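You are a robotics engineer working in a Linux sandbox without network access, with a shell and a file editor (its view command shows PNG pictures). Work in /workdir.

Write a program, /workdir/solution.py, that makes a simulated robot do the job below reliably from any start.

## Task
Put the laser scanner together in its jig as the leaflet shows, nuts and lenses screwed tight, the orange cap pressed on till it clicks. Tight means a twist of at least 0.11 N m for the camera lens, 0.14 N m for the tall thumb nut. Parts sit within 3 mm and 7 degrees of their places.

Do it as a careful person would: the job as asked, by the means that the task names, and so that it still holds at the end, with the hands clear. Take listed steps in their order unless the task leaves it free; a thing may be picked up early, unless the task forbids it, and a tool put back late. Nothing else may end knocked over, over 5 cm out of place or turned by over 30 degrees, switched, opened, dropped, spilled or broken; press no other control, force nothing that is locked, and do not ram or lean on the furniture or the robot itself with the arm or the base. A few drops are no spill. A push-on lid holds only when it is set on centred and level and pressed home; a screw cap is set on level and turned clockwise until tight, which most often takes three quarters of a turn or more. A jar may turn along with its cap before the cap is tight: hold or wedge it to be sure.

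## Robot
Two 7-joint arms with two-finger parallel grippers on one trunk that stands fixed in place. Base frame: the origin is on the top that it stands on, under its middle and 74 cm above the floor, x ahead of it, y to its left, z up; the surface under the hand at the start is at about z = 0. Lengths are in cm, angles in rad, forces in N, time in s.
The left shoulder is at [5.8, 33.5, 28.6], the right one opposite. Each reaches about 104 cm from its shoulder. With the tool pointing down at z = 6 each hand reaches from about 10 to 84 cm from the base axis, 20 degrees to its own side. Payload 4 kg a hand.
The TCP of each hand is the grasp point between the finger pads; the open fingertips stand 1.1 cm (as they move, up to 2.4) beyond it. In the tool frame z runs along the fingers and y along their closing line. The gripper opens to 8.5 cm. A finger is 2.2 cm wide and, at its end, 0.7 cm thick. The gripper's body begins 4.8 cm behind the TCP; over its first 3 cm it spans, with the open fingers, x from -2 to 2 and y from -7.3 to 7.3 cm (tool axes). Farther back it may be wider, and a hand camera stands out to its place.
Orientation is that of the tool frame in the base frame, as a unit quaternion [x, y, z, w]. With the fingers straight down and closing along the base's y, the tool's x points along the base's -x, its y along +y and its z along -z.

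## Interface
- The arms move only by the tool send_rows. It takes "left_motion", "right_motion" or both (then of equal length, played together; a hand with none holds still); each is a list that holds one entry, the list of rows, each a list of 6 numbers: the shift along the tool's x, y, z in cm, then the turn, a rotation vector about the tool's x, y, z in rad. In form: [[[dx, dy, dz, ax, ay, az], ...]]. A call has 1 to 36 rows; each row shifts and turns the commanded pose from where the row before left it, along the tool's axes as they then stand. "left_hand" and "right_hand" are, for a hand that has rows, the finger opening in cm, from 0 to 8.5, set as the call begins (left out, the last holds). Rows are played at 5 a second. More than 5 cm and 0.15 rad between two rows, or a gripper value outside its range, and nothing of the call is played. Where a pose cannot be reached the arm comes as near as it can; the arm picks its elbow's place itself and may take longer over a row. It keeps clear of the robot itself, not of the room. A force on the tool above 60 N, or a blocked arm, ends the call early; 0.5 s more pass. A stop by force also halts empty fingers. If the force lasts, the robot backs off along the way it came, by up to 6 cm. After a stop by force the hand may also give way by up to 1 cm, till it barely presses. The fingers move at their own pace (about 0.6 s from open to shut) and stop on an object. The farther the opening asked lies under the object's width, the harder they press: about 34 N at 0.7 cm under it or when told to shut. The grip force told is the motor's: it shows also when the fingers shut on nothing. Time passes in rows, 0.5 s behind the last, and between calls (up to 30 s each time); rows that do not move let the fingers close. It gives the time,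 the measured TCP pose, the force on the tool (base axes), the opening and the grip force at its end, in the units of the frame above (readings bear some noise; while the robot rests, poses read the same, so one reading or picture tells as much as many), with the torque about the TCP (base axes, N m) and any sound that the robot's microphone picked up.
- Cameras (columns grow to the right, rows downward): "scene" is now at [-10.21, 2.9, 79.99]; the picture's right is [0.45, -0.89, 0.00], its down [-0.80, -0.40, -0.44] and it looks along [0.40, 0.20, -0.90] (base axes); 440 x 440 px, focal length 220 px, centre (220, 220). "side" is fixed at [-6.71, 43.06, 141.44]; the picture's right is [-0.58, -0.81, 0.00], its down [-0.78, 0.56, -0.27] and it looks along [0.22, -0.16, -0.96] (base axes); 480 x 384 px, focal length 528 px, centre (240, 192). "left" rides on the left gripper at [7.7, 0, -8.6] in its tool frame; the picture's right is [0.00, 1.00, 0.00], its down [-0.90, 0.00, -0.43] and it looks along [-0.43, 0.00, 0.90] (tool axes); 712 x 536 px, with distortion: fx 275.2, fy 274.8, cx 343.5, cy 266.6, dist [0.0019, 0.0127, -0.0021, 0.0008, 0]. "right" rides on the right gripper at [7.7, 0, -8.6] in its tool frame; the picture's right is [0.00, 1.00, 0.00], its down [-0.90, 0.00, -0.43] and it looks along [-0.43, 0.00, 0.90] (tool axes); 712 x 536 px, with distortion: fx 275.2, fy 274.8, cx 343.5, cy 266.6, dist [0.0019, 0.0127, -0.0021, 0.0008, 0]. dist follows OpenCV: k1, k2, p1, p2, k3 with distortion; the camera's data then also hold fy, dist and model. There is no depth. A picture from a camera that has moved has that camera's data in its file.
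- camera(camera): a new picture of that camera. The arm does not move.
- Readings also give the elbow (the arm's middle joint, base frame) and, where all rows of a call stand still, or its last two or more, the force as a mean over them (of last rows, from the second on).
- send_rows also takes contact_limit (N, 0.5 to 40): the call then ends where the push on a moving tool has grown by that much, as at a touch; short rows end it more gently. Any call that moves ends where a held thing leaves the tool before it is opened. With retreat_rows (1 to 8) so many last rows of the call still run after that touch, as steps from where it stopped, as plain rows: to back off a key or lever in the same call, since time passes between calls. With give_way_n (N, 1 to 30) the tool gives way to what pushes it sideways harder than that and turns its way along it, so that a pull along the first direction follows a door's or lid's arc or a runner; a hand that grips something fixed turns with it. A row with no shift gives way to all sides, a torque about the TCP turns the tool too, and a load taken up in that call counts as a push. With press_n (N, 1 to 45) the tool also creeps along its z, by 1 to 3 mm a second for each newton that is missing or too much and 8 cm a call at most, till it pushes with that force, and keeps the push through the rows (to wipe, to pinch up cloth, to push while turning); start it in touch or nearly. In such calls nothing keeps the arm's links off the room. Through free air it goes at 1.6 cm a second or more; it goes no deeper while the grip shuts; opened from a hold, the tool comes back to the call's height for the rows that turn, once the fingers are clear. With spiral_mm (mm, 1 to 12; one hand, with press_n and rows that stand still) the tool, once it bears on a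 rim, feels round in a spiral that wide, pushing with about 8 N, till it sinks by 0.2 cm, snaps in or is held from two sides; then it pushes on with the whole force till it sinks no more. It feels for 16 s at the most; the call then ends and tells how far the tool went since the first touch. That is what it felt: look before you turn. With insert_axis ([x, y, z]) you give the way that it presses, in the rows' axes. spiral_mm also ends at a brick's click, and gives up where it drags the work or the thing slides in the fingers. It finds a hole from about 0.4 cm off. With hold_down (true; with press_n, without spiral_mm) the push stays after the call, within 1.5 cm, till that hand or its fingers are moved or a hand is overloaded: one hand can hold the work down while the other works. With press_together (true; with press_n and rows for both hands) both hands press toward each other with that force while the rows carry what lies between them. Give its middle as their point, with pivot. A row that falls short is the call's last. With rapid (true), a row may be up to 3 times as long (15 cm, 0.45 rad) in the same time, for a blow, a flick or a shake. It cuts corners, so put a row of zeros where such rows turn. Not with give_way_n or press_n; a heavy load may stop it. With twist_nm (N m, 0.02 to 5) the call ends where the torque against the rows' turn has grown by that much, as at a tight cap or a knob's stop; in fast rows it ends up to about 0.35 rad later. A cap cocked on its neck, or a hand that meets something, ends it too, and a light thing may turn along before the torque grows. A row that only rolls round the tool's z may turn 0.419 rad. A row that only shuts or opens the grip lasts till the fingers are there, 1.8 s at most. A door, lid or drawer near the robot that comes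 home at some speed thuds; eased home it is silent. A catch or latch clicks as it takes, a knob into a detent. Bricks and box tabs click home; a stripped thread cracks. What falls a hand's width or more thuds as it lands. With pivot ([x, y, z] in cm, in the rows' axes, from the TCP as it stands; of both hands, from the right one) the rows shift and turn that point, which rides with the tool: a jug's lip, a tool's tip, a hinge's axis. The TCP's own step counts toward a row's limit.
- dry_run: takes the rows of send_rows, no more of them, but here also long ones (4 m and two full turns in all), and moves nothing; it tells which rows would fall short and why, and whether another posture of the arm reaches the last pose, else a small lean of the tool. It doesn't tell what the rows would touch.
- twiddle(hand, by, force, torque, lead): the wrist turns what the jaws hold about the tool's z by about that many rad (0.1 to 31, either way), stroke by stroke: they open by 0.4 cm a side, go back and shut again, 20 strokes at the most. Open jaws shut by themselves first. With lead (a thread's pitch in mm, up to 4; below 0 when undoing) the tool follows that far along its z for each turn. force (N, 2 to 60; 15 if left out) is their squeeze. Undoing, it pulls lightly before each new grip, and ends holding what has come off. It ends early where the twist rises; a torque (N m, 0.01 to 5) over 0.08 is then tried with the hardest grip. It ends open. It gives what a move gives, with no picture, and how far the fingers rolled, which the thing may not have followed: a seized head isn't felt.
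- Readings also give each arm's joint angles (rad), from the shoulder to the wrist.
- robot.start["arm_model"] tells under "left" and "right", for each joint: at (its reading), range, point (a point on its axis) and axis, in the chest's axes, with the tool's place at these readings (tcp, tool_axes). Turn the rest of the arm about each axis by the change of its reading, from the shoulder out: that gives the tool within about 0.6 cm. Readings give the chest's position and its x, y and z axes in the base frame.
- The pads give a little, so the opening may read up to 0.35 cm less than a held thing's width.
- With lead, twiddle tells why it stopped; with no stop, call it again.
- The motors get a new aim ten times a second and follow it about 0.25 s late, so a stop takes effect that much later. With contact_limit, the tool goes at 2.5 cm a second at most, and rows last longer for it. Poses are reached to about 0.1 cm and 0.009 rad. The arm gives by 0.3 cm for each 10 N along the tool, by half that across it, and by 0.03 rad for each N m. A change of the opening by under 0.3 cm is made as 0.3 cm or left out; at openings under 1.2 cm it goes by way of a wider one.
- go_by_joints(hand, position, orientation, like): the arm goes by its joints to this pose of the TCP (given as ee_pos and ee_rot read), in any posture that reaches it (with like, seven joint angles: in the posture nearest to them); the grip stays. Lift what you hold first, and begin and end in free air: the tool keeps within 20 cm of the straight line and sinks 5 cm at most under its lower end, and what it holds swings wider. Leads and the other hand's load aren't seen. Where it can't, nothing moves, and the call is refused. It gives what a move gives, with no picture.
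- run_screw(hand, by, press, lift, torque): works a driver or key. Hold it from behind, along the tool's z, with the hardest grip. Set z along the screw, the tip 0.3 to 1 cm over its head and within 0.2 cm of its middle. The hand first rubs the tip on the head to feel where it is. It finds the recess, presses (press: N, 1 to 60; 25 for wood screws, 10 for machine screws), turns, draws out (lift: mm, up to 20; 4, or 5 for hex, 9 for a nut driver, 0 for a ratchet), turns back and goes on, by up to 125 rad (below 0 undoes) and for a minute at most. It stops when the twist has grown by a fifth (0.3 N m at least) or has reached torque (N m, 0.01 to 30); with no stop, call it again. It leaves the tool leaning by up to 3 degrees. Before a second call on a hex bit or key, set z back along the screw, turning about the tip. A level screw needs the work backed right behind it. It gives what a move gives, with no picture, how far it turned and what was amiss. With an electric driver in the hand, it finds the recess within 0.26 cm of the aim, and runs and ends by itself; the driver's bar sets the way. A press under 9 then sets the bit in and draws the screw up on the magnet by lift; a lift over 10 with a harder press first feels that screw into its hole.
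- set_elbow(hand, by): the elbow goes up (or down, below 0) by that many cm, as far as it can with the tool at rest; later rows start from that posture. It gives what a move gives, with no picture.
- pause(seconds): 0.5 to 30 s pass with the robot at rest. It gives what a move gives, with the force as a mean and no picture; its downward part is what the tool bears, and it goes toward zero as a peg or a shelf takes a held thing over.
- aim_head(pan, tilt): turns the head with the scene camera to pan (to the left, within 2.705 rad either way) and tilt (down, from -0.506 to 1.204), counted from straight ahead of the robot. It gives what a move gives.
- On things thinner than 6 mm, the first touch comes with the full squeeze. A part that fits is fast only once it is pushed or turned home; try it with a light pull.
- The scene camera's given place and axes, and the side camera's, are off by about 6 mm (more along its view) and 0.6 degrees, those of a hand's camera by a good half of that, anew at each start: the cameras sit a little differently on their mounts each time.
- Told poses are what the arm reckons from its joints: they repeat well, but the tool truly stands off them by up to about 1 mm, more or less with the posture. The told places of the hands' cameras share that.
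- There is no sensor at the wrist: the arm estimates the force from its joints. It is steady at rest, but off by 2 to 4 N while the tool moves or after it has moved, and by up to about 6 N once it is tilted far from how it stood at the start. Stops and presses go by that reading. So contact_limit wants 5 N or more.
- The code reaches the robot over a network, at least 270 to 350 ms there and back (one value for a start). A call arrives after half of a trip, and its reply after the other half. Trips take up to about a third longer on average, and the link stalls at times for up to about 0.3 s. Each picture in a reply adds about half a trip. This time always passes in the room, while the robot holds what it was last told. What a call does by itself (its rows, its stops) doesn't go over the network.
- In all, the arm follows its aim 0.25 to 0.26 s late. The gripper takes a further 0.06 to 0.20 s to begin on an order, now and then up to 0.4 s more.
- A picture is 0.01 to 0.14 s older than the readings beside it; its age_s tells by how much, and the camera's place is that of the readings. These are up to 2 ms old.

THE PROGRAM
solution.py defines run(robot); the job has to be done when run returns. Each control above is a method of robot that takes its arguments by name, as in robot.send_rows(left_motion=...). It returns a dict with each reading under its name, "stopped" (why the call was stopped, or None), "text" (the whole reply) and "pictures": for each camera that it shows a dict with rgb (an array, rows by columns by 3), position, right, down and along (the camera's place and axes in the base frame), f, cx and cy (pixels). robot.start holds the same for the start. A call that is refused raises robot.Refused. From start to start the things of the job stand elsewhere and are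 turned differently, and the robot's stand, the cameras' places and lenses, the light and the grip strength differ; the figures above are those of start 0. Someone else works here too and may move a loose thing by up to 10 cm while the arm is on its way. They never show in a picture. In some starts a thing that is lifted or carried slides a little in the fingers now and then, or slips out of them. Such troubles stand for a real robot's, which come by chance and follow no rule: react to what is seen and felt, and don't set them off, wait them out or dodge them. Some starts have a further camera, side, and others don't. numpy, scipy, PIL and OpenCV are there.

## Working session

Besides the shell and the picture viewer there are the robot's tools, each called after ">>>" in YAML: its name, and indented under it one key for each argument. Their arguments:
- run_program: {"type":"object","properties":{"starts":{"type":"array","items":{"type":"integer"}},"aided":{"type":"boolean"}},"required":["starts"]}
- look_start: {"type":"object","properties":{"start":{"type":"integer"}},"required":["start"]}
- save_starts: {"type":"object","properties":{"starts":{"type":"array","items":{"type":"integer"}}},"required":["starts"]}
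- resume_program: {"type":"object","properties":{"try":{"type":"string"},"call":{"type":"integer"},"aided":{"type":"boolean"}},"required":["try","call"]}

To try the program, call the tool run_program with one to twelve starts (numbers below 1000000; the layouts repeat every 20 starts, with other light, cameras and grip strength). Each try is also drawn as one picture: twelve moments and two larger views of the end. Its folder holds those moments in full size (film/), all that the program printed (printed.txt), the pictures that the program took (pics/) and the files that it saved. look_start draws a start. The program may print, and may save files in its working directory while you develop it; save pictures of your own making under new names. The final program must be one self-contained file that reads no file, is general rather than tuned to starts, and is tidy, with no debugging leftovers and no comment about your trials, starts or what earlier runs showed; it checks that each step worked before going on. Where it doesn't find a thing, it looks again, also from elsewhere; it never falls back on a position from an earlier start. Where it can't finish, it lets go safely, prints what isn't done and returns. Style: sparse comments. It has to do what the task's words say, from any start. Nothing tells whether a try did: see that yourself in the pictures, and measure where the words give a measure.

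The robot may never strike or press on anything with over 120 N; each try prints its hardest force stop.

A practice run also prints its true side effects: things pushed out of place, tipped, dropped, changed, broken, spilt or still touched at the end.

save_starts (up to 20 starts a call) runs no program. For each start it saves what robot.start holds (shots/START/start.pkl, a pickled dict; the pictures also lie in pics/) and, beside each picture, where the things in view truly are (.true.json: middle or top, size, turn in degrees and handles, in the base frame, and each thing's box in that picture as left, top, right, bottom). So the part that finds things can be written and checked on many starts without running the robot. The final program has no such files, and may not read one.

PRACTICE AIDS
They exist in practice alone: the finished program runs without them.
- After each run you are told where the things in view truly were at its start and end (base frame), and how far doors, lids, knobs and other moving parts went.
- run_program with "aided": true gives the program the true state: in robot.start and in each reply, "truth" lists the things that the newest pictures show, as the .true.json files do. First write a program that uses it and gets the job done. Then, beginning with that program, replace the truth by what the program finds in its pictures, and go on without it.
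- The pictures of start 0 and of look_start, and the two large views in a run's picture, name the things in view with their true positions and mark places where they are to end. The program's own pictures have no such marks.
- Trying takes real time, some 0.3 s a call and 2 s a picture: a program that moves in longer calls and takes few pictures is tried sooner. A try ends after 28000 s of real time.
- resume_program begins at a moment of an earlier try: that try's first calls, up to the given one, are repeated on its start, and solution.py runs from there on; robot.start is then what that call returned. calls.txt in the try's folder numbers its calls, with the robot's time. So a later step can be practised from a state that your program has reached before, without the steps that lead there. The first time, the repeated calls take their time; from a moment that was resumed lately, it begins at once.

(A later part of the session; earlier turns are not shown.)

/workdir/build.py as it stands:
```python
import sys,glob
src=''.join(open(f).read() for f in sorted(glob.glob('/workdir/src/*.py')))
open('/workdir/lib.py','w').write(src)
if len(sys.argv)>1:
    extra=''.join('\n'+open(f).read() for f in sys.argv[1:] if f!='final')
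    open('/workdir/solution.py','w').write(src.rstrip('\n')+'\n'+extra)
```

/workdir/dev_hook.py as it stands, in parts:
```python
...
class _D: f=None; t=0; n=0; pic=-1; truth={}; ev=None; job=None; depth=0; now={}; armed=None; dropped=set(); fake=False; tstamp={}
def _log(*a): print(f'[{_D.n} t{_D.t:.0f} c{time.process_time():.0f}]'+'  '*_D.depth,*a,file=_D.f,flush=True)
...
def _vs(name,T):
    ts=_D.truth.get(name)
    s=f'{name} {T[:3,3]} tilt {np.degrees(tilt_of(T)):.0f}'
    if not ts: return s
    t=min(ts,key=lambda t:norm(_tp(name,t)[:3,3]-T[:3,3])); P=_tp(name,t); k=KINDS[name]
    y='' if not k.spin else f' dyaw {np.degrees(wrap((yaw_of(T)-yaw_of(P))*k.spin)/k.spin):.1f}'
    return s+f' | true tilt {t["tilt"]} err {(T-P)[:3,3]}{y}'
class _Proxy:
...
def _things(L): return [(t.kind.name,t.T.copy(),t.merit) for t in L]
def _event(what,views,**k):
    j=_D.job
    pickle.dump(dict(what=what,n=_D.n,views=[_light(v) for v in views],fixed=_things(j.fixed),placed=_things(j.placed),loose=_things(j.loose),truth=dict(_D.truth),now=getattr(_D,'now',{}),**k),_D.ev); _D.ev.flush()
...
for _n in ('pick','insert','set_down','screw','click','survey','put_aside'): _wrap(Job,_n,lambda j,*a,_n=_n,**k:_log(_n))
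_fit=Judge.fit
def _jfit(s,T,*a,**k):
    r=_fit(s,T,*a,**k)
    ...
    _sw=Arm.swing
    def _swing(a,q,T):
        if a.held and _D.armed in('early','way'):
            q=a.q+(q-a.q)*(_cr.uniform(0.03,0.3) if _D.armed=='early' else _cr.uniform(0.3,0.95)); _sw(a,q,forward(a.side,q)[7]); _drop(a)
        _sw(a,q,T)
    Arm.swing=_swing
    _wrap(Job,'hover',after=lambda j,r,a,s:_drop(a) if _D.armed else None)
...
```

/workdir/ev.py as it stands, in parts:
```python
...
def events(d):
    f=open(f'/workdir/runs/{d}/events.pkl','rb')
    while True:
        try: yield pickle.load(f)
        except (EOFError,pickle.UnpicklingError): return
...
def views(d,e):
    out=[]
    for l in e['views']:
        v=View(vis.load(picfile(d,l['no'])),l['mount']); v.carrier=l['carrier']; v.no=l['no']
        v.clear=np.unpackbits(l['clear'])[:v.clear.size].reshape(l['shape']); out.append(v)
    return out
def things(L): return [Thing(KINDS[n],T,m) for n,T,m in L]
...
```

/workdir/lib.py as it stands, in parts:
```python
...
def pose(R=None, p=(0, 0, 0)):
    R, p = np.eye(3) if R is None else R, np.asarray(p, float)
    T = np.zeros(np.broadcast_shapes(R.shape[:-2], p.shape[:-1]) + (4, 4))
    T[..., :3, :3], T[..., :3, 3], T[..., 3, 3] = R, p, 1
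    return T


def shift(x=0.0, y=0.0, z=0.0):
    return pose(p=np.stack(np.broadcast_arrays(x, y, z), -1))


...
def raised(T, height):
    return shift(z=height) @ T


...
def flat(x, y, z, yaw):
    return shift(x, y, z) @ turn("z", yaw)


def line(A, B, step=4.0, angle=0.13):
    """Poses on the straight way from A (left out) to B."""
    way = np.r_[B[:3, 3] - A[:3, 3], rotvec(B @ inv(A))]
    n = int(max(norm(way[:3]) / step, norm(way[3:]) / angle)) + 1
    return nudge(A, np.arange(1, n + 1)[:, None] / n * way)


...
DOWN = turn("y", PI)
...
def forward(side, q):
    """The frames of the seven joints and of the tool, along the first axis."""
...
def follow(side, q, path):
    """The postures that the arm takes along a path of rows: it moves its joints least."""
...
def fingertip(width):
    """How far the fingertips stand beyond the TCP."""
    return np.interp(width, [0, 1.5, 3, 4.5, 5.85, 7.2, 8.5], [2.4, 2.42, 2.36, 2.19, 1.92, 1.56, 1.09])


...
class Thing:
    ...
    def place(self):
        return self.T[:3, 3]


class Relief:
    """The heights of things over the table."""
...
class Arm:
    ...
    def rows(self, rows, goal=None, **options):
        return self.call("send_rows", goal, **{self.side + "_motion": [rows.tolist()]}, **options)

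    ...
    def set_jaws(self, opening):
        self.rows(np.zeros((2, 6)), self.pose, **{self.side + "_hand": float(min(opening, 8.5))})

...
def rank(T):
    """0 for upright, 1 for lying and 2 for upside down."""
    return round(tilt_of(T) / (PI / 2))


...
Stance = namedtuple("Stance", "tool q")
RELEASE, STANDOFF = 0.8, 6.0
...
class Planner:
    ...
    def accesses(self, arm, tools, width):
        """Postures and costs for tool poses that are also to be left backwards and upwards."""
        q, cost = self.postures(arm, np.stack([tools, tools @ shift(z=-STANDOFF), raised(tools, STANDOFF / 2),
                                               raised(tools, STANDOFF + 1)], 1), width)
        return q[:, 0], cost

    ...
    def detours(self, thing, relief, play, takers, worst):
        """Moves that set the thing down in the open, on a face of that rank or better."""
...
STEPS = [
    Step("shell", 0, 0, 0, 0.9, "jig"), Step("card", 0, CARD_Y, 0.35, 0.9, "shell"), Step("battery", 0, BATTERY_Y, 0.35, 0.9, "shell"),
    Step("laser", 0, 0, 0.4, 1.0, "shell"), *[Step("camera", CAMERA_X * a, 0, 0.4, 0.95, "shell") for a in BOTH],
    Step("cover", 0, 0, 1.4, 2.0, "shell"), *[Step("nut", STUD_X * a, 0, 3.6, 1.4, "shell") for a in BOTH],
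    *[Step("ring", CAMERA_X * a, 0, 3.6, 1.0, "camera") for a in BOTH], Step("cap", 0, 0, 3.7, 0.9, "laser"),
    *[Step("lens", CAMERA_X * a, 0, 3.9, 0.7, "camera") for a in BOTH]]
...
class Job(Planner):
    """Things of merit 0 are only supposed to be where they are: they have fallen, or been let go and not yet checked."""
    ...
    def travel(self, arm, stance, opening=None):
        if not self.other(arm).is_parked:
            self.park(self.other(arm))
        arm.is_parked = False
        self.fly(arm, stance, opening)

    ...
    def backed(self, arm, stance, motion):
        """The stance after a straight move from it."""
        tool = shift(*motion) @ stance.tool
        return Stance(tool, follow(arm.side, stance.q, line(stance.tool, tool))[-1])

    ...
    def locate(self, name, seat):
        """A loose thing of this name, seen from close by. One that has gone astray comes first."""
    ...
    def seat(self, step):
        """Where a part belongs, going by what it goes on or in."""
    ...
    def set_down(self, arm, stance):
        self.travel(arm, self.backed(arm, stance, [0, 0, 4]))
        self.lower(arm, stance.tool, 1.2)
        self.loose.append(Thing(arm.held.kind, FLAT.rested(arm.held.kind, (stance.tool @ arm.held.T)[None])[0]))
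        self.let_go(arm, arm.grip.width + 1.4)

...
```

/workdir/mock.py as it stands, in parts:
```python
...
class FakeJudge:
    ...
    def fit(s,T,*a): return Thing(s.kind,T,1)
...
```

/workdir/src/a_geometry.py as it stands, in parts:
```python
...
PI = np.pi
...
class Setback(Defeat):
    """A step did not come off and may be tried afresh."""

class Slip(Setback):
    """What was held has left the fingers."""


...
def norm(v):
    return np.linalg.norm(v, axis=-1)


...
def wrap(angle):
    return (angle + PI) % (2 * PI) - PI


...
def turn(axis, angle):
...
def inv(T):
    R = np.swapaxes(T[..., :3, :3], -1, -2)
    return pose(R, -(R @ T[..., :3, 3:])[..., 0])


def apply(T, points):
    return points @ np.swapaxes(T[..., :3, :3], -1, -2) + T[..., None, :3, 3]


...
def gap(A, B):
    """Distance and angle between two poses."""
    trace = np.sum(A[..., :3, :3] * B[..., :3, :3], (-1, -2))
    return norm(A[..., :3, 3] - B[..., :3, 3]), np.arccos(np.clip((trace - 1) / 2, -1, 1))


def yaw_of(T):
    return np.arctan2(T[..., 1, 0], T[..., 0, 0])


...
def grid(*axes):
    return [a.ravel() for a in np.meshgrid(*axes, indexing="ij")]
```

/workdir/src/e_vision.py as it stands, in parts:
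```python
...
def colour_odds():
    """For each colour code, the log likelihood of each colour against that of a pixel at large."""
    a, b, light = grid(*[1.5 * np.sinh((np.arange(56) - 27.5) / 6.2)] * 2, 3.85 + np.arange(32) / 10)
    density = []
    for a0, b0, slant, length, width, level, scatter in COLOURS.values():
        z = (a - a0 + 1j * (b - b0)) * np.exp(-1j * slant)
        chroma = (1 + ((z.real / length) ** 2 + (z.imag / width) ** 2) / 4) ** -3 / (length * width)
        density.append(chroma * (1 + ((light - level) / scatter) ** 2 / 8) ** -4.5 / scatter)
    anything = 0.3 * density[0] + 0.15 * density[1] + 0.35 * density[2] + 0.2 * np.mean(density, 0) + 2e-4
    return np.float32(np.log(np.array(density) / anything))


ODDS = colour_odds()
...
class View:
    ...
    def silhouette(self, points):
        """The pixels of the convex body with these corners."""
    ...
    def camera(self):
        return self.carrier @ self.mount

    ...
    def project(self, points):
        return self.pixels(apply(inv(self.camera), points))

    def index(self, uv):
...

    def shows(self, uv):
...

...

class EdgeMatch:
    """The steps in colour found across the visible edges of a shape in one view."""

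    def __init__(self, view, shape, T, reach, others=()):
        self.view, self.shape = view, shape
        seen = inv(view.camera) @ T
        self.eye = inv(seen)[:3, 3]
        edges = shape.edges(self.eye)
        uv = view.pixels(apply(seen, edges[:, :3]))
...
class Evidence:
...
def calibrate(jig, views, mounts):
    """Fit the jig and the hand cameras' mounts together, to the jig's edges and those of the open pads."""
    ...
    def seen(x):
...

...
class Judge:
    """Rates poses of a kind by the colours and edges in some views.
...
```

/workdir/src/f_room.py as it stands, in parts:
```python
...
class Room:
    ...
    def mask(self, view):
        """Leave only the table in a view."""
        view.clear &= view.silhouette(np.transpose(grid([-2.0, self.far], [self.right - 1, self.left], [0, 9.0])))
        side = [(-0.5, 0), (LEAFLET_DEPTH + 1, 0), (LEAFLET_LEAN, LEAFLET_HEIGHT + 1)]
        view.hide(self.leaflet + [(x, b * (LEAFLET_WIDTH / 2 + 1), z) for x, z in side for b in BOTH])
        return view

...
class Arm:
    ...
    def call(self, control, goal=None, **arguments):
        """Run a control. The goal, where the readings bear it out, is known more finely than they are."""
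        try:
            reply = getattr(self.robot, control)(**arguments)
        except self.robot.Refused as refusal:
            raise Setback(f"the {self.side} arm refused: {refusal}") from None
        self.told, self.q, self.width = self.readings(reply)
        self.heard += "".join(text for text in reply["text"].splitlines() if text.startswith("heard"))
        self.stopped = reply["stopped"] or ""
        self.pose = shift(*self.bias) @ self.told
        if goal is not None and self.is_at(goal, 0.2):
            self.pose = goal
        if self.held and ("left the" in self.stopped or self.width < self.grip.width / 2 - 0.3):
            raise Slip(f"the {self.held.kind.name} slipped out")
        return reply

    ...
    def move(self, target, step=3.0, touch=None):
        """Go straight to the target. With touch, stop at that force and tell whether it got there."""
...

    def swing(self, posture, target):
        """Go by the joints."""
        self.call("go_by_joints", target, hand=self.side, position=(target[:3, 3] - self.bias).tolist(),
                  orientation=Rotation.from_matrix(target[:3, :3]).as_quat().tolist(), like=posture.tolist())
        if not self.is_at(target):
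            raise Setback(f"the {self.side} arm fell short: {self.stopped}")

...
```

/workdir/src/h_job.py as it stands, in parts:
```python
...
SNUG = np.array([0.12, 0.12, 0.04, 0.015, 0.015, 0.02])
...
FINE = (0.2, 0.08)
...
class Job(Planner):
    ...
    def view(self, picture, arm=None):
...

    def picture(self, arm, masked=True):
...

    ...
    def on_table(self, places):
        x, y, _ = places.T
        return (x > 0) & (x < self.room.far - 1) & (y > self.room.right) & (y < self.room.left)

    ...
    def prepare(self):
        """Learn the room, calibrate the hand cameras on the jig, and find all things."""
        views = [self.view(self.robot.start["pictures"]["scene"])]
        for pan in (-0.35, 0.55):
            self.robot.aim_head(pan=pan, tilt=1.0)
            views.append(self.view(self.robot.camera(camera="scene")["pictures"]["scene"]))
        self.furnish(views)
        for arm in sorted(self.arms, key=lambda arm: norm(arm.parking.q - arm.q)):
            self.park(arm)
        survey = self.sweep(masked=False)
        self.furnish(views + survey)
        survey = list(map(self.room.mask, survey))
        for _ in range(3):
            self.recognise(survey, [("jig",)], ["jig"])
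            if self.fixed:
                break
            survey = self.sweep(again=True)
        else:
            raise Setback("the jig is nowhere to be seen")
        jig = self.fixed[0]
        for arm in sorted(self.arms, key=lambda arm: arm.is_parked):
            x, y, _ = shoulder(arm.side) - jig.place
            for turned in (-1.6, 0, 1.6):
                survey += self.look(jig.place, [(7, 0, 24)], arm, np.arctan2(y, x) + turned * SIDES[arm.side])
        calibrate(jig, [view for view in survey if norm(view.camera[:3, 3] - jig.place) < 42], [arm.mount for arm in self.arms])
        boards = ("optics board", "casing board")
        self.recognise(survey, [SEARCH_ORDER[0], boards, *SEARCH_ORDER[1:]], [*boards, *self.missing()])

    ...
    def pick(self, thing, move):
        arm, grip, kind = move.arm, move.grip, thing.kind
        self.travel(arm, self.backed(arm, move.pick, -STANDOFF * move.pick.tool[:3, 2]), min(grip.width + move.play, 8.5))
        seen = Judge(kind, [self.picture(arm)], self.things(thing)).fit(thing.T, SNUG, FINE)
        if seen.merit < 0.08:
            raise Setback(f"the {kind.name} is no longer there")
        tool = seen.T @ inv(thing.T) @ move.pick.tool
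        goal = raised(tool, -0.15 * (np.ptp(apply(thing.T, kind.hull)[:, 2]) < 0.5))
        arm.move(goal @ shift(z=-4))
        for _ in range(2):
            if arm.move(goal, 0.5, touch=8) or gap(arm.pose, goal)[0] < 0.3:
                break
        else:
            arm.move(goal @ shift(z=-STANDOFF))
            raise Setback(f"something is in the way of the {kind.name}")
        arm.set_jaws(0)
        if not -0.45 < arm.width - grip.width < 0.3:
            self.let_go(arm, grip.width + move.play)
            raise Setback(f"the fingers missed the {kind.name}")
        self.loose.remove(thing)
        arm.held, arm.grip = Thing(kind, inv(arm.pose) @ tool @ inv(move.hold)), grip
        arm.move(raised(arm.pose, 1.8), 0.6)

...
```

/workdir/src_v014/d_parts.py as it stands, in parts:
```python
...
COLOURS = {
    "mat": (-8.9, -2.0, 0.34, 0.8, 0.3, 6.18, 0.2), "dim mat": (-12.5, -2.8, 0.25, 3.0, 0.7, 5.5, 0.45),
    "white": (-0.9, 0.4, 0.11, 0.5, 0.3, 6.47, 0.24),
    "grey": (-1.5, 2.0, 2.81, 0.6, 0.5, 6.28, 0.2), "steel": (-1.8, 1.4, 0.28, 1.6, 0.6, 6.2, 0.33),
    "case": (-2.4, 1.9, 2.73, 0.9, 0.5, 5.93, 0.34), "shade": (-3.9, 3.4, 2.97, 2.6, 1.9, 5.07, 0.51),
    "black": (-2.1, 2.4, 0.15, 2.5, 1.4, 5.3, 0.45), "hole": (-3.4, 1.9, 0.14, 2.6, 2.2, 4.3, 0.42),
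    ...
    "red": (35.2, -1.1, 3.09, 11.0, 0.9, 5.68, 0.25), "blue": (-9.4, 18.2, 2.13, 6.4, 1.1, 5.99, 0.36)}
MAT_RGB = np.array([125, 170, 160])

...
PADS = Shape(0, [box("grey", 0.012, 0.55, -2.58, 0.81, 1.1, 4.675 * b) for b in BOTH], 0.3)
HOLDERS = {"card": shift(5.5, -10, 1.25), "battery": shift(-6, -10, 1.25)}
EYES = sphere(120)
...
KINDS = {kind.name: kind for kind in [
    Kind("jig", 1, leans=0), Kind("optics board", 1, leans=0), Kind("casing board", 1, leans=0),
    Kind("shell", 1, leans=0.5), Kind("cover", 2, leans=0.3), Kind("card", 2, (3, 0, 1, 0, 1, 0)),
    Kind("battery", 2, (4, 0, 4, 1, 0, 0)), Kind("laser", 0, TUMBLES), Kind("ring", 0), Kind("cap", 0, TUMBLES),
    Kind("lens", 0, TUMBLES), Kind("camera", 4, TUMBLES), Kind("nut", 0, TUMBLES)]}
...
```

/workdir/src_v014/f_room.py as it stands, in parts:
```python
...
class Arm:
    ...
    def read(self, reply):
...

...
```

```bash
cd /workdir && cp -r src src_v015 && python - <<'E'
import re
def sub(f,a,b,n=1):
    s=open(f).read(); assert s.count(a)>=1,(f,a); open(f,'w').write(s.replace(a,b,n))
sub('src/d_parts.py','MAT_RGB = ','''# The same on upright faces, which take their light from the mat.
TINTED = {"steel": (-8.1, -0.45, 0.22, 3.2, 0.5, 5.8, 0.2), "black": (-7.3, 3.5, 0.6, 6.7, 1.9, 4.6, 0.36),
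          "navy": (-21.0, 6.3, 1.7, 4.0, 3.2, 5.0, 0.25), "violet": (-5.3, 25.0, 2.3, 10.7, 2.9, 5.4, 0.25)}
MAT_RGB = ''')
sub('src/e_vision.py','''    density = []
    for a0, b0, slant, length, width, level, scatter in COLOURS.values():
        z = (a - a0 + 1j * (b - b0)) * np.exp(-1j * slant)
        chroma = (1 + ((z.real / length) ** 2 + (z.imag / width) ** 2) / 4) ** -3 / (length * width)
        density.append(chroma * (1 + ((light - level) / scatter) ** 2 / 8) ** -4.5 / scatter)
''','''
    def likelihood(a0, b0, slant, length, width, level, scatter):
        z = (a - a0 + 1j * (b - b0)) * np.exp(-1j * slant)
        chroma = (1 + ((z.real / length) ** 2 + (z.imag / width) ** 2) / 4) ** -3 / (length * width)
        return chroma * (1 + ((light - level) / scatter) ** 2 / 8) ** -4.5 / scatter

    density = [0.85 * likelihood(*plain) + 0.15 * likelihood(*TINTED.get(name, plain)) for name, plain in COLOURS.items()]
''')
sub('src/f_room.py','''        view.clear &= view.silhouette(np.transpose(grid([-2.0, self.far], [self.right - 1, self.left], [0, 9.0])))
''','''        levels = [grid([-2.0, self.far - inset], [self.right - 3 + inset, self.left - inset], [z]) for z, inset in ((0, 2), (9, 14))]
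        view.clear &= view.silhouette(np.hstack(levels).T)
''')
sub('src/a_geometry.py','''class Slip(Setback):''','''class Refusal(Setback):
    """The robot did not take an order."""


class Slip(Setback):''')
sub('src/f_room.py','raise Setback(f"the {self.side} arm refused','raise Refusal(f"the {self.side} arm refused')
sub('src/f_room.py','''    def swing(self, posture, target):
        """Go by the joints."""
        self.call("go_by_joints", target, hand=self.side, position=(target[:3, 3] - self.bias).tolist(),
                  orientation=Rotation.from_matrix(target[:3, :3]).as_quat().tolist(), like=posture.tolist())
''','''    def swing(self, posture, target, whole=True):
        """Go by the joints. If that is refused, go the same way in short legs, by rows where need be."""
        try:
            self.call("go_by_joints", target, hand=self.side, position=(target[:3, 3] - self.bias).tolist(),
                      orientation=Rotation.from_matrix(target[:3, :3]).as_quat().tolist(), like=posture.tolist())
        except Refusal:
            if not whole:
                return self.move(target)
            for q in np.linspace(self.q, posture, int(np.abs(posture - self.q).max() / 0.25) + 2)[1:-1]:
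                self.swing(q, forward(self.side, q)[7], False)
            self.swing(posture, target, False)
''')
sub('src/h_job.py','''        return (x > 0) & (x < self.room.far - 1) & (y > self.room.right) & (y < self.room.left)''',
'''        return (x > 0) & (x < self.room.far - 3) & (y > self.room.right + 1) & (y < self.room.left - 3)''')
sub('src/h_job.py','''        calibrate(jig, [view for view in survey if norm(view.camera[:3, 3] - jig.place) < 42], [arm.mount for arm in self.arms])
''','''        close = [view for view in survey if norm(view.camera[:3, 3] - jig.place) < 42]
        calibrate(jig, close, [arm.mount for arm in self.arms])
        jig.T = min(jig.T @ turn("z", [0, PI]), key=lambda T: colour_at(apply(T, NOTCH), "yellow", close))
''')
sub('src/e_vision.py','''class EdgeMatch:''','''def colour_at(points, colour, views):
    """The evidence in the views that these points have that colour."""
    odds = ODDS[list(COLOURS).index(colour)]
    return sum(np.tanh(odds[view.codes[view.index(uv)]] / 2) @ view.shows(uv) for view in views for uv in [view.project(points)])


class EdgeMatch:''')
sub('src/d_parts.py','HOLDERS = ','NOTCH = np.array([(-10.49, y, z) for y in (-0.5, -0.25, 0, 0.25, 0.5) for z in (0.7, 1.0)])\nHOLDERS = ')
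sub('src/h_job.py','''        seen = Judge(kind, [self.picture(arm)], self.things(thing)).fit(thing.T, SNUG, FINE)
        if seen.merit < 0.08:
            raise Setback(f"the {kind.name} is no longer there")
        tool = seen.T @ inv(thing.T) @ move.pick.tool
''','''        motion, (borne, length) = refine([thing], [self.picture(arm)], self.things(thing), SNUG, FINE)
        if borne < max(0.37 - 0.04 * self.setbacks, 0.2) * length:
            raise Setback(f"the {kind.name} is no longer there")
        tool = motion @ move.pick.tool
''')
sub('dev_hook.py','''_fit=Judge.fit
''','''_refine=refine
def refine(things,views,others=(),*a,**k):
    r=_refine(things,views,others,*a,**k)
    if traceback.extract_stack(limit=2)[0].name=='pick':
        T=things[0].T; n=things[0].kind.name; U=r[0]@T
        _event('fit pick',views,T=T,name=n,known=_things(others)); _log(f'fit pick {r[1][0]/r[1][1]:.2f} pics',[v.no for v in views],'moved',(U-T)[:3,3],f'{np.degrees(KINDS[n].gap(U,T)[1]):.1f}deg',_vs(n,U))
    return r
_fit=Judge.fit
''')
sub('dev_hook.py','''    def _swing(a,q,T):''','''    def _swing(a,q,T,*x):''')
sub('dev_hook.py','''        _sw(a,q,T)
''','''        _sw(a,q,T,*x)
''')
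E
python build.py dev_hook.py; cat mock.py | head -90
cat > t42.py <<'E'
from ev import *
for p in sorted(glob.glob('runs/01[345]_start*')):
    d=os.path.basename(p); ev=[e for e,_ in zip(events(d),range(3))]
    e=[e for e in ev if e['what']=='find' and len(e['views'])>10]
    if not e: continue
    e=e[0]; T=e['fixed'][0][1]; V=[v for v in views(d,e) if norm(v.camera[:3,3]-T[:3,3])<42]
    t=e['truth'].get('jig',[{}])[0].get('yaw',np.nan)
    print(d,len(V),[round(colour_at(apply(U,NOTCH),'yellow',V)) for U in T@turn('z',[0,PI])],round(np.degrees(wrap(yaw_of(T)-np.radians(t)))) if t==t else None)
E
python t42.py
```

```text
import sys,time,pickle,glob,traceback
import numpy as np
import lib
from lib import *
from data import NAMES
np.set_printoptions(precision=2,suppress=True,linewidth=170)
class Mock:
    class Refused(Exception): pass
    def __init__(s,k):
        s.start=pickle.load(open(f'/workdir/shots/{k}/start.pkl','rb'))
        s.q={h:np.array(s.start[h+'_joint angles']) for h in SIDES}; s.w={h:8.5 for h in SIDES}
        s.T={h:pose(Rotation.from_quat(s.start[h+'_ee_rot']).as_matrix(),s.start[h+'_ee_pos']) for h in SIDES}
        s.t=0; s.calls=0; s.pics=0; s.obj=0; s.trace=[]
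    def reply(s,**k):
        s.calls+=1; s.t+=0.9
        r={'stopped':None,'text':'','time_s':s.t}
        for h in SIDES:
            r[h+'_ee_pos']=s.T[h][:3,3].tolist(); r[h+'_ee_rot']=Rotation.from_matrix(s.T[h][:3,:3]).as_quat().tolist(); r[h+'_joint angles']=s.q[h].tolist(); r[h+'_width']=s.w[h]
        r.update(k); return r
    def send_rows(s,**k):
        for h in SIDES:
            if h+'_motion' in k:
                rows=np.array(k[h+'_motion'][0]); assert len(rows)<=36
                assert norm(rows[:,:3]).max()<=5 and norm(rows[:,3:]).max()<=0.15
                path=[]
                for r in rows: s.T[h]=s.T[h]@pose(rotation(r[3:]),r[:3]); path.append(s.T[h])
                Q=follow(h,s.q[h],path); s.q[h]=Q[-1]; s.t+=0.2*len(rows)
                if (np.abs(Q)>JOINT_LIMITS+0.01).any(): print('   LIMIT',h,Q[np.argmin(slack(Q))])
                if h+'_hand' in k: s.w[h]=k[h+'_hand'] or s.obj
        return s.reply()
    def go_by_joints(s,hand,position,orientation,like):
        s.t+=0.7+3*np.abs(np.array(like)-s.q[hand]).max()
        s.T[hand]=pose(Rotation.from_quat(orientation).as_matrix(),position); s.q[hand]=follow(hand,np.array(like),[s.T[hand]])[-1]
        return s.reply()
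    def twiddle(s,hand,by,**k):
        s.t+=4*by; s.turned=getattr(s,'turned',0)+by
        return s.reply(**{'fingers rolled':by if s.turned<30 else 0,'stopped':None if s.turned<30 else 'torque asked'})
class FakeJudge:
    def __init__(s,kind,*a,**k): s.kind=kind
    def fit(s,T,*a): return Thing(s.kind,T,1)
    def score(s,T,*a): return np.ones(len(T))
class Dry(Job):
    def picture(s,arm,masked=True): s.robot.pics+=1; s.robot.t+=0.6; return None
    def align(s,*a): return 0
    def inspect(s,views,place,radius,names):
        if not views: print('   NO VIEW of',place)
        return [t for t in s.loose if norm((t.place-place)[:2])<radius]
    def lower(s,arm,target,entry): arm.move(target); return 0
    def pick(s,thing,move):
        s.robot.obj=move.grip.width; s.robot.turned=0
        R=move.pick.tool
        print(f'  {thing.kind.name:8s} tilt {np.degrees(tilt_of(thing.T)):.0f} at',thing.place,move.arm.side,f'w{move.grip.width} play {move.play} cost {move.cost:.1f} lean {np.degrees(PI-tilt_of(R)):.0f}','-> seat' if move.outcome is None else f'-> table {move.outcome.tool[:3,3]} lean {np.degrees(PI-tilt_of(move.outcome.tool)):.0f} tilt {np.degrees(tilt_of(move.outcome.tool@inv(move.hold))):.0f}',f't{s.robot.t:.0f} cpu{time.process_time()-s.t0:.0f}',flush=True) if VERBOSE or move.outcome is not None or move.cost>5 else None
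        super().pick(thing,move)
    def click(s,*a): return True
    def recover(s,e): print('   SETBACK',e); raise e
lib.Judge=FakeJudge; lib.refine=lambda *a,**k:(np.eye(4),(1,1))
VERBOSE=len(sys.argv)>2
def room_of(k):
    d=glob.glob(f'/workdir/runs/00[789]_start{k}')[0]; D=pickle.load(open(d+'/shots.pkl','rb'))
    r=Room.__new__(Room); r.far,r.right,r.left=D['table']; r.bare=np.ones((len(Room.XS),len(Room.YS)),bool)
    lf=[t for tr in [D['truth']]+[x['truth'] for x in D['shots']] for t in tr if 'leaflet' in t['name']]
    r.leaflet=np.array([lf[0]['centre'][0]-9.6,lf[0]['centre'][1],0]) if lf else np.array([r.far-21,20,0.])
    return r
def dry(k):
    print('layout',k); rb=Mock(k); j=Dry(rb); j.t0=time.process_time(); j.room=room_of(k)
    for a in j.arms: a.parking=j.parking(a)
    try:
        for arm in j.arms: j.park(arm)
        n=len(j.sweep())
        for name,T,m in pickle.load(open(f'/workdir/cache/found{k}.pkl','rb')):
            if name in('card',) and T[2,2]<-0.9: T=T@FACES[1]
            (j.loose if KINDS[name].leans else j.fixed).append(Thing(KINDS[name],T,m))
        print('  sweep',n,f't{rb.t:.0f}','park',*[a.parking.tool[:3,3] for a in j.arms])
        j.assemble()
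    except Defeat as e: print('  FAILED',e)
    print(f'  end t{rb.t:.0f} calls {rb.calls} pics {rb.pics} cpu {time.process_time()-j.t0:.0f}',flush=True)
    return j
if __name__=='__main__':
    for k in eval(sys.argv[1]): dry(k)
013_start17 9 [-76, 87] 0
013_start18 10 [-70, 98] 0
013_start5 10 [-82, 88] 0
014_start0 10 [-78, 88] 0
014_start1 10 [-80, 97] 0
014_start11 9 [-73, 78] 0
014_start17 9 [-75, 87] 0
014_start18 10 [-75, 98] 0
014_start3 9 [-87, 86] 0
014_start4 9 [-86, 88] 0
014_start5 10 [-82, 88] 0
014_start7 10 [-65, 97] 0
014_start9 10 [-69, 88] 0
015_start10 10 [-77, 81] 0
015_start12 9 [-87, 78] 0
015_start13 10 [-70, 88] 0
015_start14 10 [-73, 80] 0
015_start15 9 [-65, 78] 0
015_start16 9 [78, -80] -180
015_start19 10 [-68, 97] 0
015_start2 9 [-74, 85] 0
015_start6 10 [-74, 88] 0
015_start8 9 [-76, 57] 0
```

```bash
cd /workdir && cat > dev_card.py <<'E'

def _assemble(j):
    step=STEPS[1]; kind=KINDS['card']
    th=j.locate('card',j.seat(step))
    mv=next(j.detours(th,Relief(j.things(th)),1.4,j.arms[:1],0))
    j.pick(th,mv); arm=mv.arm; j.set_down(arm,mv.outcome)
    th=j.locate('card',j.seat(step)); arm=j.arms[0]
    def stance(tools,w):
        q,c=j.accesses(arm,tools,w); k=c.argmin()
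        if not np.isfinite(c[k]): raise Setback('no access')
        return Stance(tools[k],q[k])
    if rank(th.T)==0:
        st=stance(flat(*th.place[:2],4.0,yaw_of(th.T))@shift(y=-2.5)@turn('z',[0,PI])@DOWN,1)
        j.travel(arm,st,0.0); arm.move(flat(*th.place[:2],4.0,yaw_of(th.T))@shift(y=1.0)@inv(flat(*th.place[:2],4.0,yaw_of(th.T))@shift(y=-2.5))@st.tool,0.5); arm.move(raised(arm.pose,5))
    tests=[(2.5,0,8,0),(2.5,0,8,2.1),(7.6,0,8,0),(7.6,30,8,0),(7.6,45,8,0),(7.6,45,8,7.25),(7.6,45,16,0),(7.6,38,16,7.25),(7.6,38,4,7.25),(7.6,45,25,7.25),(2.5,0,0,2.1),(7.6,45,0,7.25)]
    k0=(_START*3)%len(tests)
    for w,lean,force,close in tests[k0:]+tests[:k0]:
      try:
        th=j.locate('card',j.seat(step))
        if rank(th.T)!=1: _log('TEST card not lying'); continue
        long=th.T[:3,0]; yaw=np.arctan2(long[1],long[0])+(PI/2 if w>3 else 0); a=np.radians(lean)
        opening=min(w+1.4,8.5)
        R=flat(*th.place[:2],0,yaw)@turn('z',[0,PI])@DOWN
        tools=np.concatenate([R@turn('y',s*a)@shift(x=-(1.1 if lean else 0)*sg,z=-fingertip(w)) for s in (1,-1) for sg in [np.sign((DOWN@turn('y',s*a))[2,0]*-1) or 1]])
        tools=tools[tools[:,2,0]>-0.01]
        st=stance(tools,opening)
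        j.travel(arm,j.backed(arm,st,-STANDOFF*st.tool[:3,2]),opening)
        motion,(b,l)=refine([th],[j.picture(arm)],j.things(th),SNUG*[1,1,0.01,0.01,0.01,1],FINE)
        goal=motion@st.tool
        arm.move(raised(goal,0.5)@shift(z=-3)); arm.move(raised(goal,0.5),0.5,touch=8)
        down=(-arm.pose[2,:3]).tolist(); ax={'insert_axis':down} if lean else {}
        if force:
            arm.set_jaws(w+0.6)
            arm.rows(np.zeros((8,6)),press_n=force,**ax)
            z0=(arm.pose-goal)[2,3]
            arm.rows(np.zeros((6,6)),press_n=force,left_hand=close,**ax)
        else:
            arm.move(raised(goal,-0.15),0.2,touch=12); z0=(arm.pose-goal)[2,3]; arm.set_jaws(close)
        z1=(arm.pose-goal)[2,3]; w1=arm.width
        arm.move(raised(goal,1.5),0.4,touch=30); arm.move(raised(goal,8),2)
        top=arm.pose; v=j.picture(arm); t1=_D.now.get('card',[{}])[0]; w2=arm.width
        t2={}
        if w2>w-0.5:
            Q=follow(arm.side,arm.q,line(top,top@turn('y',-np.sign(goal[2,0] or 1)*0)))
            arm.move(raised(goal,12),4); arm.move(top,4); j.picture(arm); t2=_D.now.get('card',[{}])[0]
        _log(f'TEST w{w} lean {lean} F{force} close {close}: z {z0:.2f} {z1:.2f} width {w1} {w2} {arm.width}',t1.get('centre'),t1.get('tilt'),t2.get('centre'),t2.get('tilt'))
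        if arm.width>w-0.5: arm.move(raised(goal,0.4),1.0,touch=8)
        arm.set_jaws(opening); arm.move(raised(arm.pose,6))
        th.merit=0
      except Setback as e: _log('TEST failed',w,lean,e)
Job.assemble=_assemble
Job.survey=_sv
E
cat dev_hook.py dev_card.py > /tmp/dev.py && python build.py /tmp/dev.py && python -c "
from lib import *
for s in (1,-1):
    T=DOWN@turn('y',s*0.7); print(s,T[:3,0].round(2),T[:3,2].round(2), apply(T,np.array([[1.1,0,0],[-1.1,0,0]]))[:,2], np.sign(T[2,0]*-1))"
```

```text
1 [-0.76  0.    0.64] [-0.64  0.   -0.76] [ 0.70863946 -0.70863946] -1.0
-1 [-0.76  0.   -0.64] [ 0.64  0.   -0.76] [-0.70863946  0.70863946] 1.0
```

>>> run_program:
  starts: [0,5,7]
  aided: true

```text
start 0: the program ran to its end; ended at 875 s after 437 calls; force stops 0; side effects: none; picture: runs/016_start0/film.png
truly, at the start (base frame, cm): assembly jig middle [33.2, 23.1, 1.2], turned -22.0 degrees; back shell middle [43.0, 59.4, 4.1], turned -81.0 degrees; flat battery middle [25.1, 64.9, 2.1], turned 103.0 degrees; circuit card middle [25.6, 50.8, 2.1], turned -81.0 degrees; front cover middle [33.6, 57.7, 1.9], turned -81.0 degrees; laser module middle [30.7, 12.5, 0.9], turned -2.0 degrees; camera module middle [47.2, 9.3, 2.9], turned -153.0 degrees; lamp ring middle [50.0, -9.9, 1.1], turned -108.0 degrees; camera module middle [31.9, -17.4, 1.5], turned -66.0 degrees; lamp ring middle [24.6, -15.0, 1.0], turned -168.0 degrees; camera lens middle [25.0, 9.1, 2.5], turned -143.0 degrees; tall thumb nut middle [17.7, -3.9, 1.2], turned -13.0 degrees; camera lens middle [40.0, 9.2, 2.5], turned 2.0 degrees; tall thumb nut middle [41.6, -1.2, 2.0], turned -176.0 degrees; laser window cap middle [32.6, -8.3, 1.5], turned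 -23.0 degrees; optics parts board middle [36.4, -2.0, 1.0], turned -90.0 degrees
truly, at the end (base frame, cm): assembly jig middle [33.2, 23.1, 1.2], turned -22.0 degrees; back shell middle [43.0, 59.4, 4.1], turned -81.0 degrees; flat battery middle [25.1, 64.9, 2.1], turned 103.0 degrees; circuit card middle [22.6, 78.2, 0.2], turned -163.0 degrees; front cover middle [33.6, 57.7, 1.9], turned -81.0 degrees; laser module middle [30.7, 12.5, 0.9], turned -2.0 degrees; camera module middle [47.2, 9.3, 2.9], turned -153.0 degrees; lamp ring middle [50.0, -9.9, 1.1], turned -108.0 degrees; camera module middle [31.9, -17.4, 1.5], turned -66.0 degrees; lamp ring middle [24.6, -15.0, 1.0], turned -168.0 degrees; camera lens middle [25.0, 9.1, 2.5], turned -143.0 degrees; tall thumb nut middle [17.7, -3.9, 1.2], turned -13.0 degrees; camera lens middle [40.0, 9.2, 2.5], turned 2.0 degrees; tall thumb nut middle [41.6, -1.2, 2.0], turned -176.0 degrees; laser window cap middle [32.6, -8.3, 1.5], turned -23.0 degrees; casing parts board middle [34.6, 57.9, 0.8], turned -81.0 degrees

start 5: the program ran to its end; ended at 940 s after 458 calls; force stops 0; side effects: none; picture: runs/016_start5/film.png
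truly, at the start (base frame, cm): assembly jig middle [35.5, 22.2, 1.2], turned -105.0 degrees; back shell middle [39.3, 52.3, 3.9], turned 98.0 degrees; flat battery middle [24.1, 59.8, 2.1], turned -71.0 degrees; circuit card middle [21.4, 43.5, 2.1], turned -90.0 degrees; front cover middle [30.4, 49.0, 1.9], turned -90.0 degrees; laser module middle [38.0, -18.8, 2.9], turned 32.0 degrees; camera module middle [27.7, -13.1, 2.9], turned 109.0 degrees; lamp ring middle [33.4, 0.5, 1.3], turned -90.0 degrees; camera module middle [45.4, -9.7, 2.6], turned 120.0 degrees; lamp ring middle [18.0, 0.2, 1.1], turned 29.0 degrees; camera lens middle [39.8, -0.8, 2.5], turned 30.0 degrees; tall thumb nut middle [21.2, -10.5, 2.0], turned 171.0 degrees; camera lens middle [45.5, -23.5, 1.4], turned -159.0 degrees; tall thumb nut middle [33.2, -17.8, 2.0], turned 47.0 degrees; laser window cap middle [27.9, 0.6, 1.5], turned -69.0 degrees; laser scanner leaflet middle [56.7, 17.1, 13.3], turned -90.0 degrees
truly, at the end (base frame, cm): assembly jig middle [35.5, 22.2, 1.2], turned -105.0 degrees; back shell middle [39.3, 52.3, 3.9], turned 98.0 degrees; flat battery middle [24.1, 59.8, 2.1], turned -71.0 degrees; circuit card middle [32.4, 71.1, 0.2], turned -178.0 degrees; front cover middle [30.4, 49.0, 1.9], turned -90.0 degrees; laser module middle [38.0, -18.8, 2.9], turned 32.0 degrees; camera module middle [27.7, -13.1, 2.9], turned 109.0 degrees; lamp ring middle [33.4, 0.5, 1.3], turned -90.0 degrees; camera module middle [45.4, -9.7, 2.6], turned 120.0 degrees; lamp ring middle [18.0, 0.2, 1.1], turned 29.0 degrees; camera lens middle [39.8, -0.8, 2.5], turned 30.0 degrees; tall thumb nut middle [21.2, -10.5, 2.0], turned 171.0 degrees; camera lens middle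 [45.5, -23.5, 1.4], turned -159.0 degrees; tall thumb nut middle [33.2, -17.8, 2.0], turned 47.0 degrees; laser window cap middle [27.9, 0.6, 1.5], turned -69.0 degrees; casing parts board middle [31.4, 49.0, 0.8], turned -90.0 degrees

start 7: the program ran to its end; ended at 922 s after 456 calls; force stops 0; side effects: none; picture: runs/016_start7/film.png
truly, at the start (base frame, cm): assembly jig middle [23.4, 17.3, 1.2], turned -166.0 degrees; back shell middle [35.2, 59.8, 3.7], turned -70.0 degrees; flat battery middle [12.3, 59.3, 1.8], turned 32.0 degrees; circuit card middle [16.4, 43.5, 2.1], turned -90.0 degrees; front cover middle [23.7, 55.8, 1.9], turned 91.0 degrees; laser module middle [27.8, 1.3, 2.9], turned -8.0 degrees; camera module middle [14.9, -5.3, 2.9], turned -80.0 degrees; lamp ring middle [34.6, -1.2, 1.3], turned -114.0 degrees; camera module middle [41.0, -17.8, 2.5], turned 80.0 degrees; lamp ring middle [21.7, -19.3, 1.1], turned 44.0 degrees; camera lens middle [14.4, 3.9, 2.5], turned 154.0 degrees; tall thumb nut middle [31.1, 6.0, 1.2], turned -159.0 degrees; camera lens middle [22.5, -12.2, 2.5], turned 21.0 degrees; tall thumb nut middle [28.0, -5.4, 2.0], turned -129.0 degrees; laser window cap middle [14.4, -15.3, 1.5], turned -91.0 degrees; laser scanner leaflet middle [52.7, 24.2, 13.3], turned -92.0 degrees
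truly, at the end (base frame, cm): assembly jig middle [23.4, 17.3, 1.2], turned -166.0 degrees; back shell middle [35.2, 59.8, 3.7], turned -70.0 degrees; flat battery middle [12.3, 59.3, 1.8], turned 32.0 degrees; circuit card middle [24.8, 75.6, 0.2], turned 7.0 degrees; front cover middle [23.7, 55.8, 1.9], turned 91.0 degrees; laser module middle [27.8, 1.3, 2.9], turned -8.0 degrees; camera module middle [14.9, -5.3, 2.9], turned -80.0 degrees; lamp ring middle [34.6, -1.2, 1.3], turned -114.0 degrees; camera module middle [41.0, -17.8, 2.5], turned 80.0 degrees; lamp ring middle [21.7, -19.3, 1.1], turned 44.0 degrees; camera lens middle [14.4, 3.9, 2.5], turned 154.0 degrees; tall thumb nut middle [31.1, 6.0, 1.2], turned -159.0 degrees; camera lens middle [22.5, -12.2, 2.5], turned 21.0 degrees; tall thumb nut middle [28.0, -5.4, 2.0], turned -129.0 degrees; laser window cap middle [14.4, -15.3, 1.5], turned -91.0 degrees; casing parts board middle [26.4, 49.0, 0.8], turned -90.0 degrees
```

```bash
cd /workdir; grep -h TEST runs/016_start{0,5,7}/log.txt | sed 's/^[^]]*\] *//' | sort | cut -c1-150; grep -c REFUSED runs/016_*/log.txt
```

```text
TEST w2.5 lean 0 F0 close 2.1: z -0.15 -0.15 width 2.48 2.48 2.48 [31.1, 76.6, 8.1] 90 [31.2, 76.6, 8.1] 90
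TEST w2.5 lean 0 F0 close 2.1: z -0.15 -0.15 width 2.52 2.52 2.52 [24.4, 76.3, 8.2] 90 [24.5, 76.2, 8.2] 89
TEST w2.5 lean 0 F0 close 2.1: z -0.15 -0.15 width 2.52 2.52 2.52 [32.4, 70.7, 8.1] 90 [32.4, 70.8, 8.1] 90
TEST w2.5 lean 0 F8 close 0: z -0.01 0.04 width 2.48 2.48 2.48 [32.4, 70.9, 8.1] 90 [32.4, 70.9, 8.1] 90
TEST w2.5 lean 0 F8 close 0: z -0.02 0.03 width 2.48 2.48 2.48 [31.5, 75.6, 8.1] 90 [31.5, 75.5, 8.2] 90
TEST w2.5 lean 0 F8 close 0: z -0.14 -0.09 width 2.52 2.52 2.52 [24.6, 76.1, 8.3] 90 [24.5, 76.1, 8.2] 90
TEST w2.5 lean 0 F8 close 2.1: z -0.02 0.03 width 2.48 2.48 2.48 [32.4, 70.9, 8.0] 90 [32.3, 70.9, 8.1] 90
TEST w2.5 lean 0 F8 close 2.1: z -0.07 -0.01 width 2.52 2.52 2.52 [31.5, 75.6, 8.2] 90 [31.5, 75.4, 8.1] 90
TEST w2.5 lean 0 F8 close 2.1: z -0.08 -0.03 width 2.49 2.49 2.49 [24.7, 76.2, 8.2] 90 [24.6, 76.1, 8.2] 90
TEST w7.6 lean 0 F8 close 0: z -0.08 0.03 width 7.59 7.59 7.59 [24.6, 76.1, 8.1] 90 [24.6, 76.1, 8.1] 90
TEST w7.6 lean 0 F8 close 0: z -0.24 0.07 width 7.6 7.6 7.6 [32.5, 70.9, 8.1] 89 [32.4, 71.0, 8.1] 90
TEST w7.6 lean 0 F8 close 0: z -0.27 0.03 width 7.6 7.6 7.6 [31.5, 75.6, 8.1] 90 [31.4, 75.6, 8.2] 90
TEST w7.6 lean 30 F8 close 0: z -0.15 0.10 width 7.6 7.6 7.6 [32.5, 69.9, 8.1] 90 [32.4, 69.9, 8.1] 90
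TEST w7.6 lean 30 F8 close 0: z -0.22 0.03 width 7.6 7.6 7.6 [31.4, 75.6, 8.2] 90 [31.4, 75.6, 8.0] 90
TEST w7.6 lean 30 F8 close 0: z -0.25 -0.01 width 7.59 7.59 7.59 [24.7, 76.1, 8.1] 90 [24.7, 76.1, 8.2] 90
TEST w7.6 lean 38 F16 close 7.25: z -0.27 0.00 width 7.6 7.6 7.6 [31.2, 76.2, 8.1] 90 [31.2, 76.2, 8.1] 89
TEST w7.6 lean 38 F16 close 7.25: z -0.27 0.01 width 7.59 7.59 7.59 [24.8, 76.0, 8.2] 90 [24.8, 76.1, 8.1] 90
TEST w7.6 lean 38 F16 close 7.25: z -0.28 -0.03 width 7.6 7.6 7.6 [32.5, 70.5, 8.1] 89 [32.4, 70.5, 8.1] 89
TEST w7.6 lean 38 F4 close 7.25: z -0.20 0.02 width 7.6 7.6 7.6 [31.2, 76.3, 8.2] 90 [31.2, 76.3, 8.1] 90
TEST w7.6 lean 38 F4 close 7.25: z -0.20 0.03 width 7.6 7.6 7.6 [32.3, 70.5, 8.0] 90 [32.4, 70.6, 8.1] 89
TEST w7.6 lean 38 F4 close 7.25: z -0.21 -0.03 width 7.59 7.59 7.59 [24.9, 75.9, 8.1] 90 [24.7, 75.8, 8.1] 90
TEST w7.6 lean 45 F0 close 7.25: z -0.15 -0.15 width 7.24 7.24 7.24 [22.6, 78.2, 0.2] 90 [22.6, 78.2, 0.2] 90
TEST w7.6 lean 45 F0 close 7.25: z -0.15 -0.15 width 7.59 7.59 7.59 [24.6, 76.2, 8.2] 90 [24.5, 76.1, 8.2] 90
TEST w7.6 lean 45 F0 close 7.25: z -0.15 -0.15 width 7.6 7.6 7.6 [32.5, 70.9, 8.2] 90 [32.5, 70.9, 8.2] 90
TEST w7.6 lean 45 F16 close 0: z -0.21 0.05 width 7.6 7.6 7.6 [31.2, 76.0, 8.1] 89 [31.2, 76.1, 8.2] 89
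TEST w7.6 lean 45 F16 close 0: z -0.24 0.01 width 7.6 7.6 7.6 [32.4, 70.2, 8.2] 90 [32.4, 70.1, 8.1] 90
TEST w7.6 lean 45 F16 close 0: z -0.27 -0.04 width 7.59 7.59 7.59 [24.7, 76.0, 8.2] 91 [24.8, 76.0, 8.1] 91
TEST w7.6 lean 45 F25 close 7.25: z -0.22 0.04 width 7.6 7.6 7.6 [32.4, 70.7, 8.1] 89 [32.4, 70.6, 8.1] 89
TEST w7.6 lean 45 F25 close 7.25: z -0.29 -0.04 width 7.59 7.59 7.59 [24.5, 76.4, 8.2] 90 [24.4, 76.4, 8.2] 91
TEST w7.6 lean 45 F25 close 7.25: z -0.29 -0.05 width 7.6 7.6 7.6 [31.2, 76.4, 8.1] 89 [31.2, 76.4, 8.2] 90
TEST w7.6 lean 45 F8 close 0: z -0.17 -0.01 width 7.59 7.59 7.59 [24.8, 76.1, 8.2] 90 [24.7, 76.0, 8.2] 91
TEST w7.6 lean 45 F8 close 0: z -0.17 0.05 width 7.6 7.6 7.6 [32.4, 69.9, 8.1] 90 [32.5, 70.0, 8.1] 90
TEST w7.6 lean 45 F8 close 0: z -0.18 0.02 width 7.6 7.6 7.6 [31.5, 75.6, 8.1] 90 [31.4, 75.7, 8.2] 90
TEST w7.6 lean 45 F8 close 7.25: z -0.18 0.01 width 7.6 7.6 7.6 [31.3, 75.7, 8.1] 90 [31.2, 75.8, 8.2] 90
TEST w7.6 lean 45 F8 close 7.25: z -0.19 0.03 width 7.6 7.6 7.6 [32.4, 70.0, 8.1] 89 [32.3, 70.0, 8.2] 89
TEST w7.6 lean 45 F8 close 7.25: z -0.21 -0.03 width 7.59 7.59 7.59 [24.9, 75.9, 8.2] 91 [24.7, 76.0, 8.2] 90
runs/016_start0/log.txt:0
runs/016_start5/log.txt:0
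runs/016_start7/log.txt:0
```

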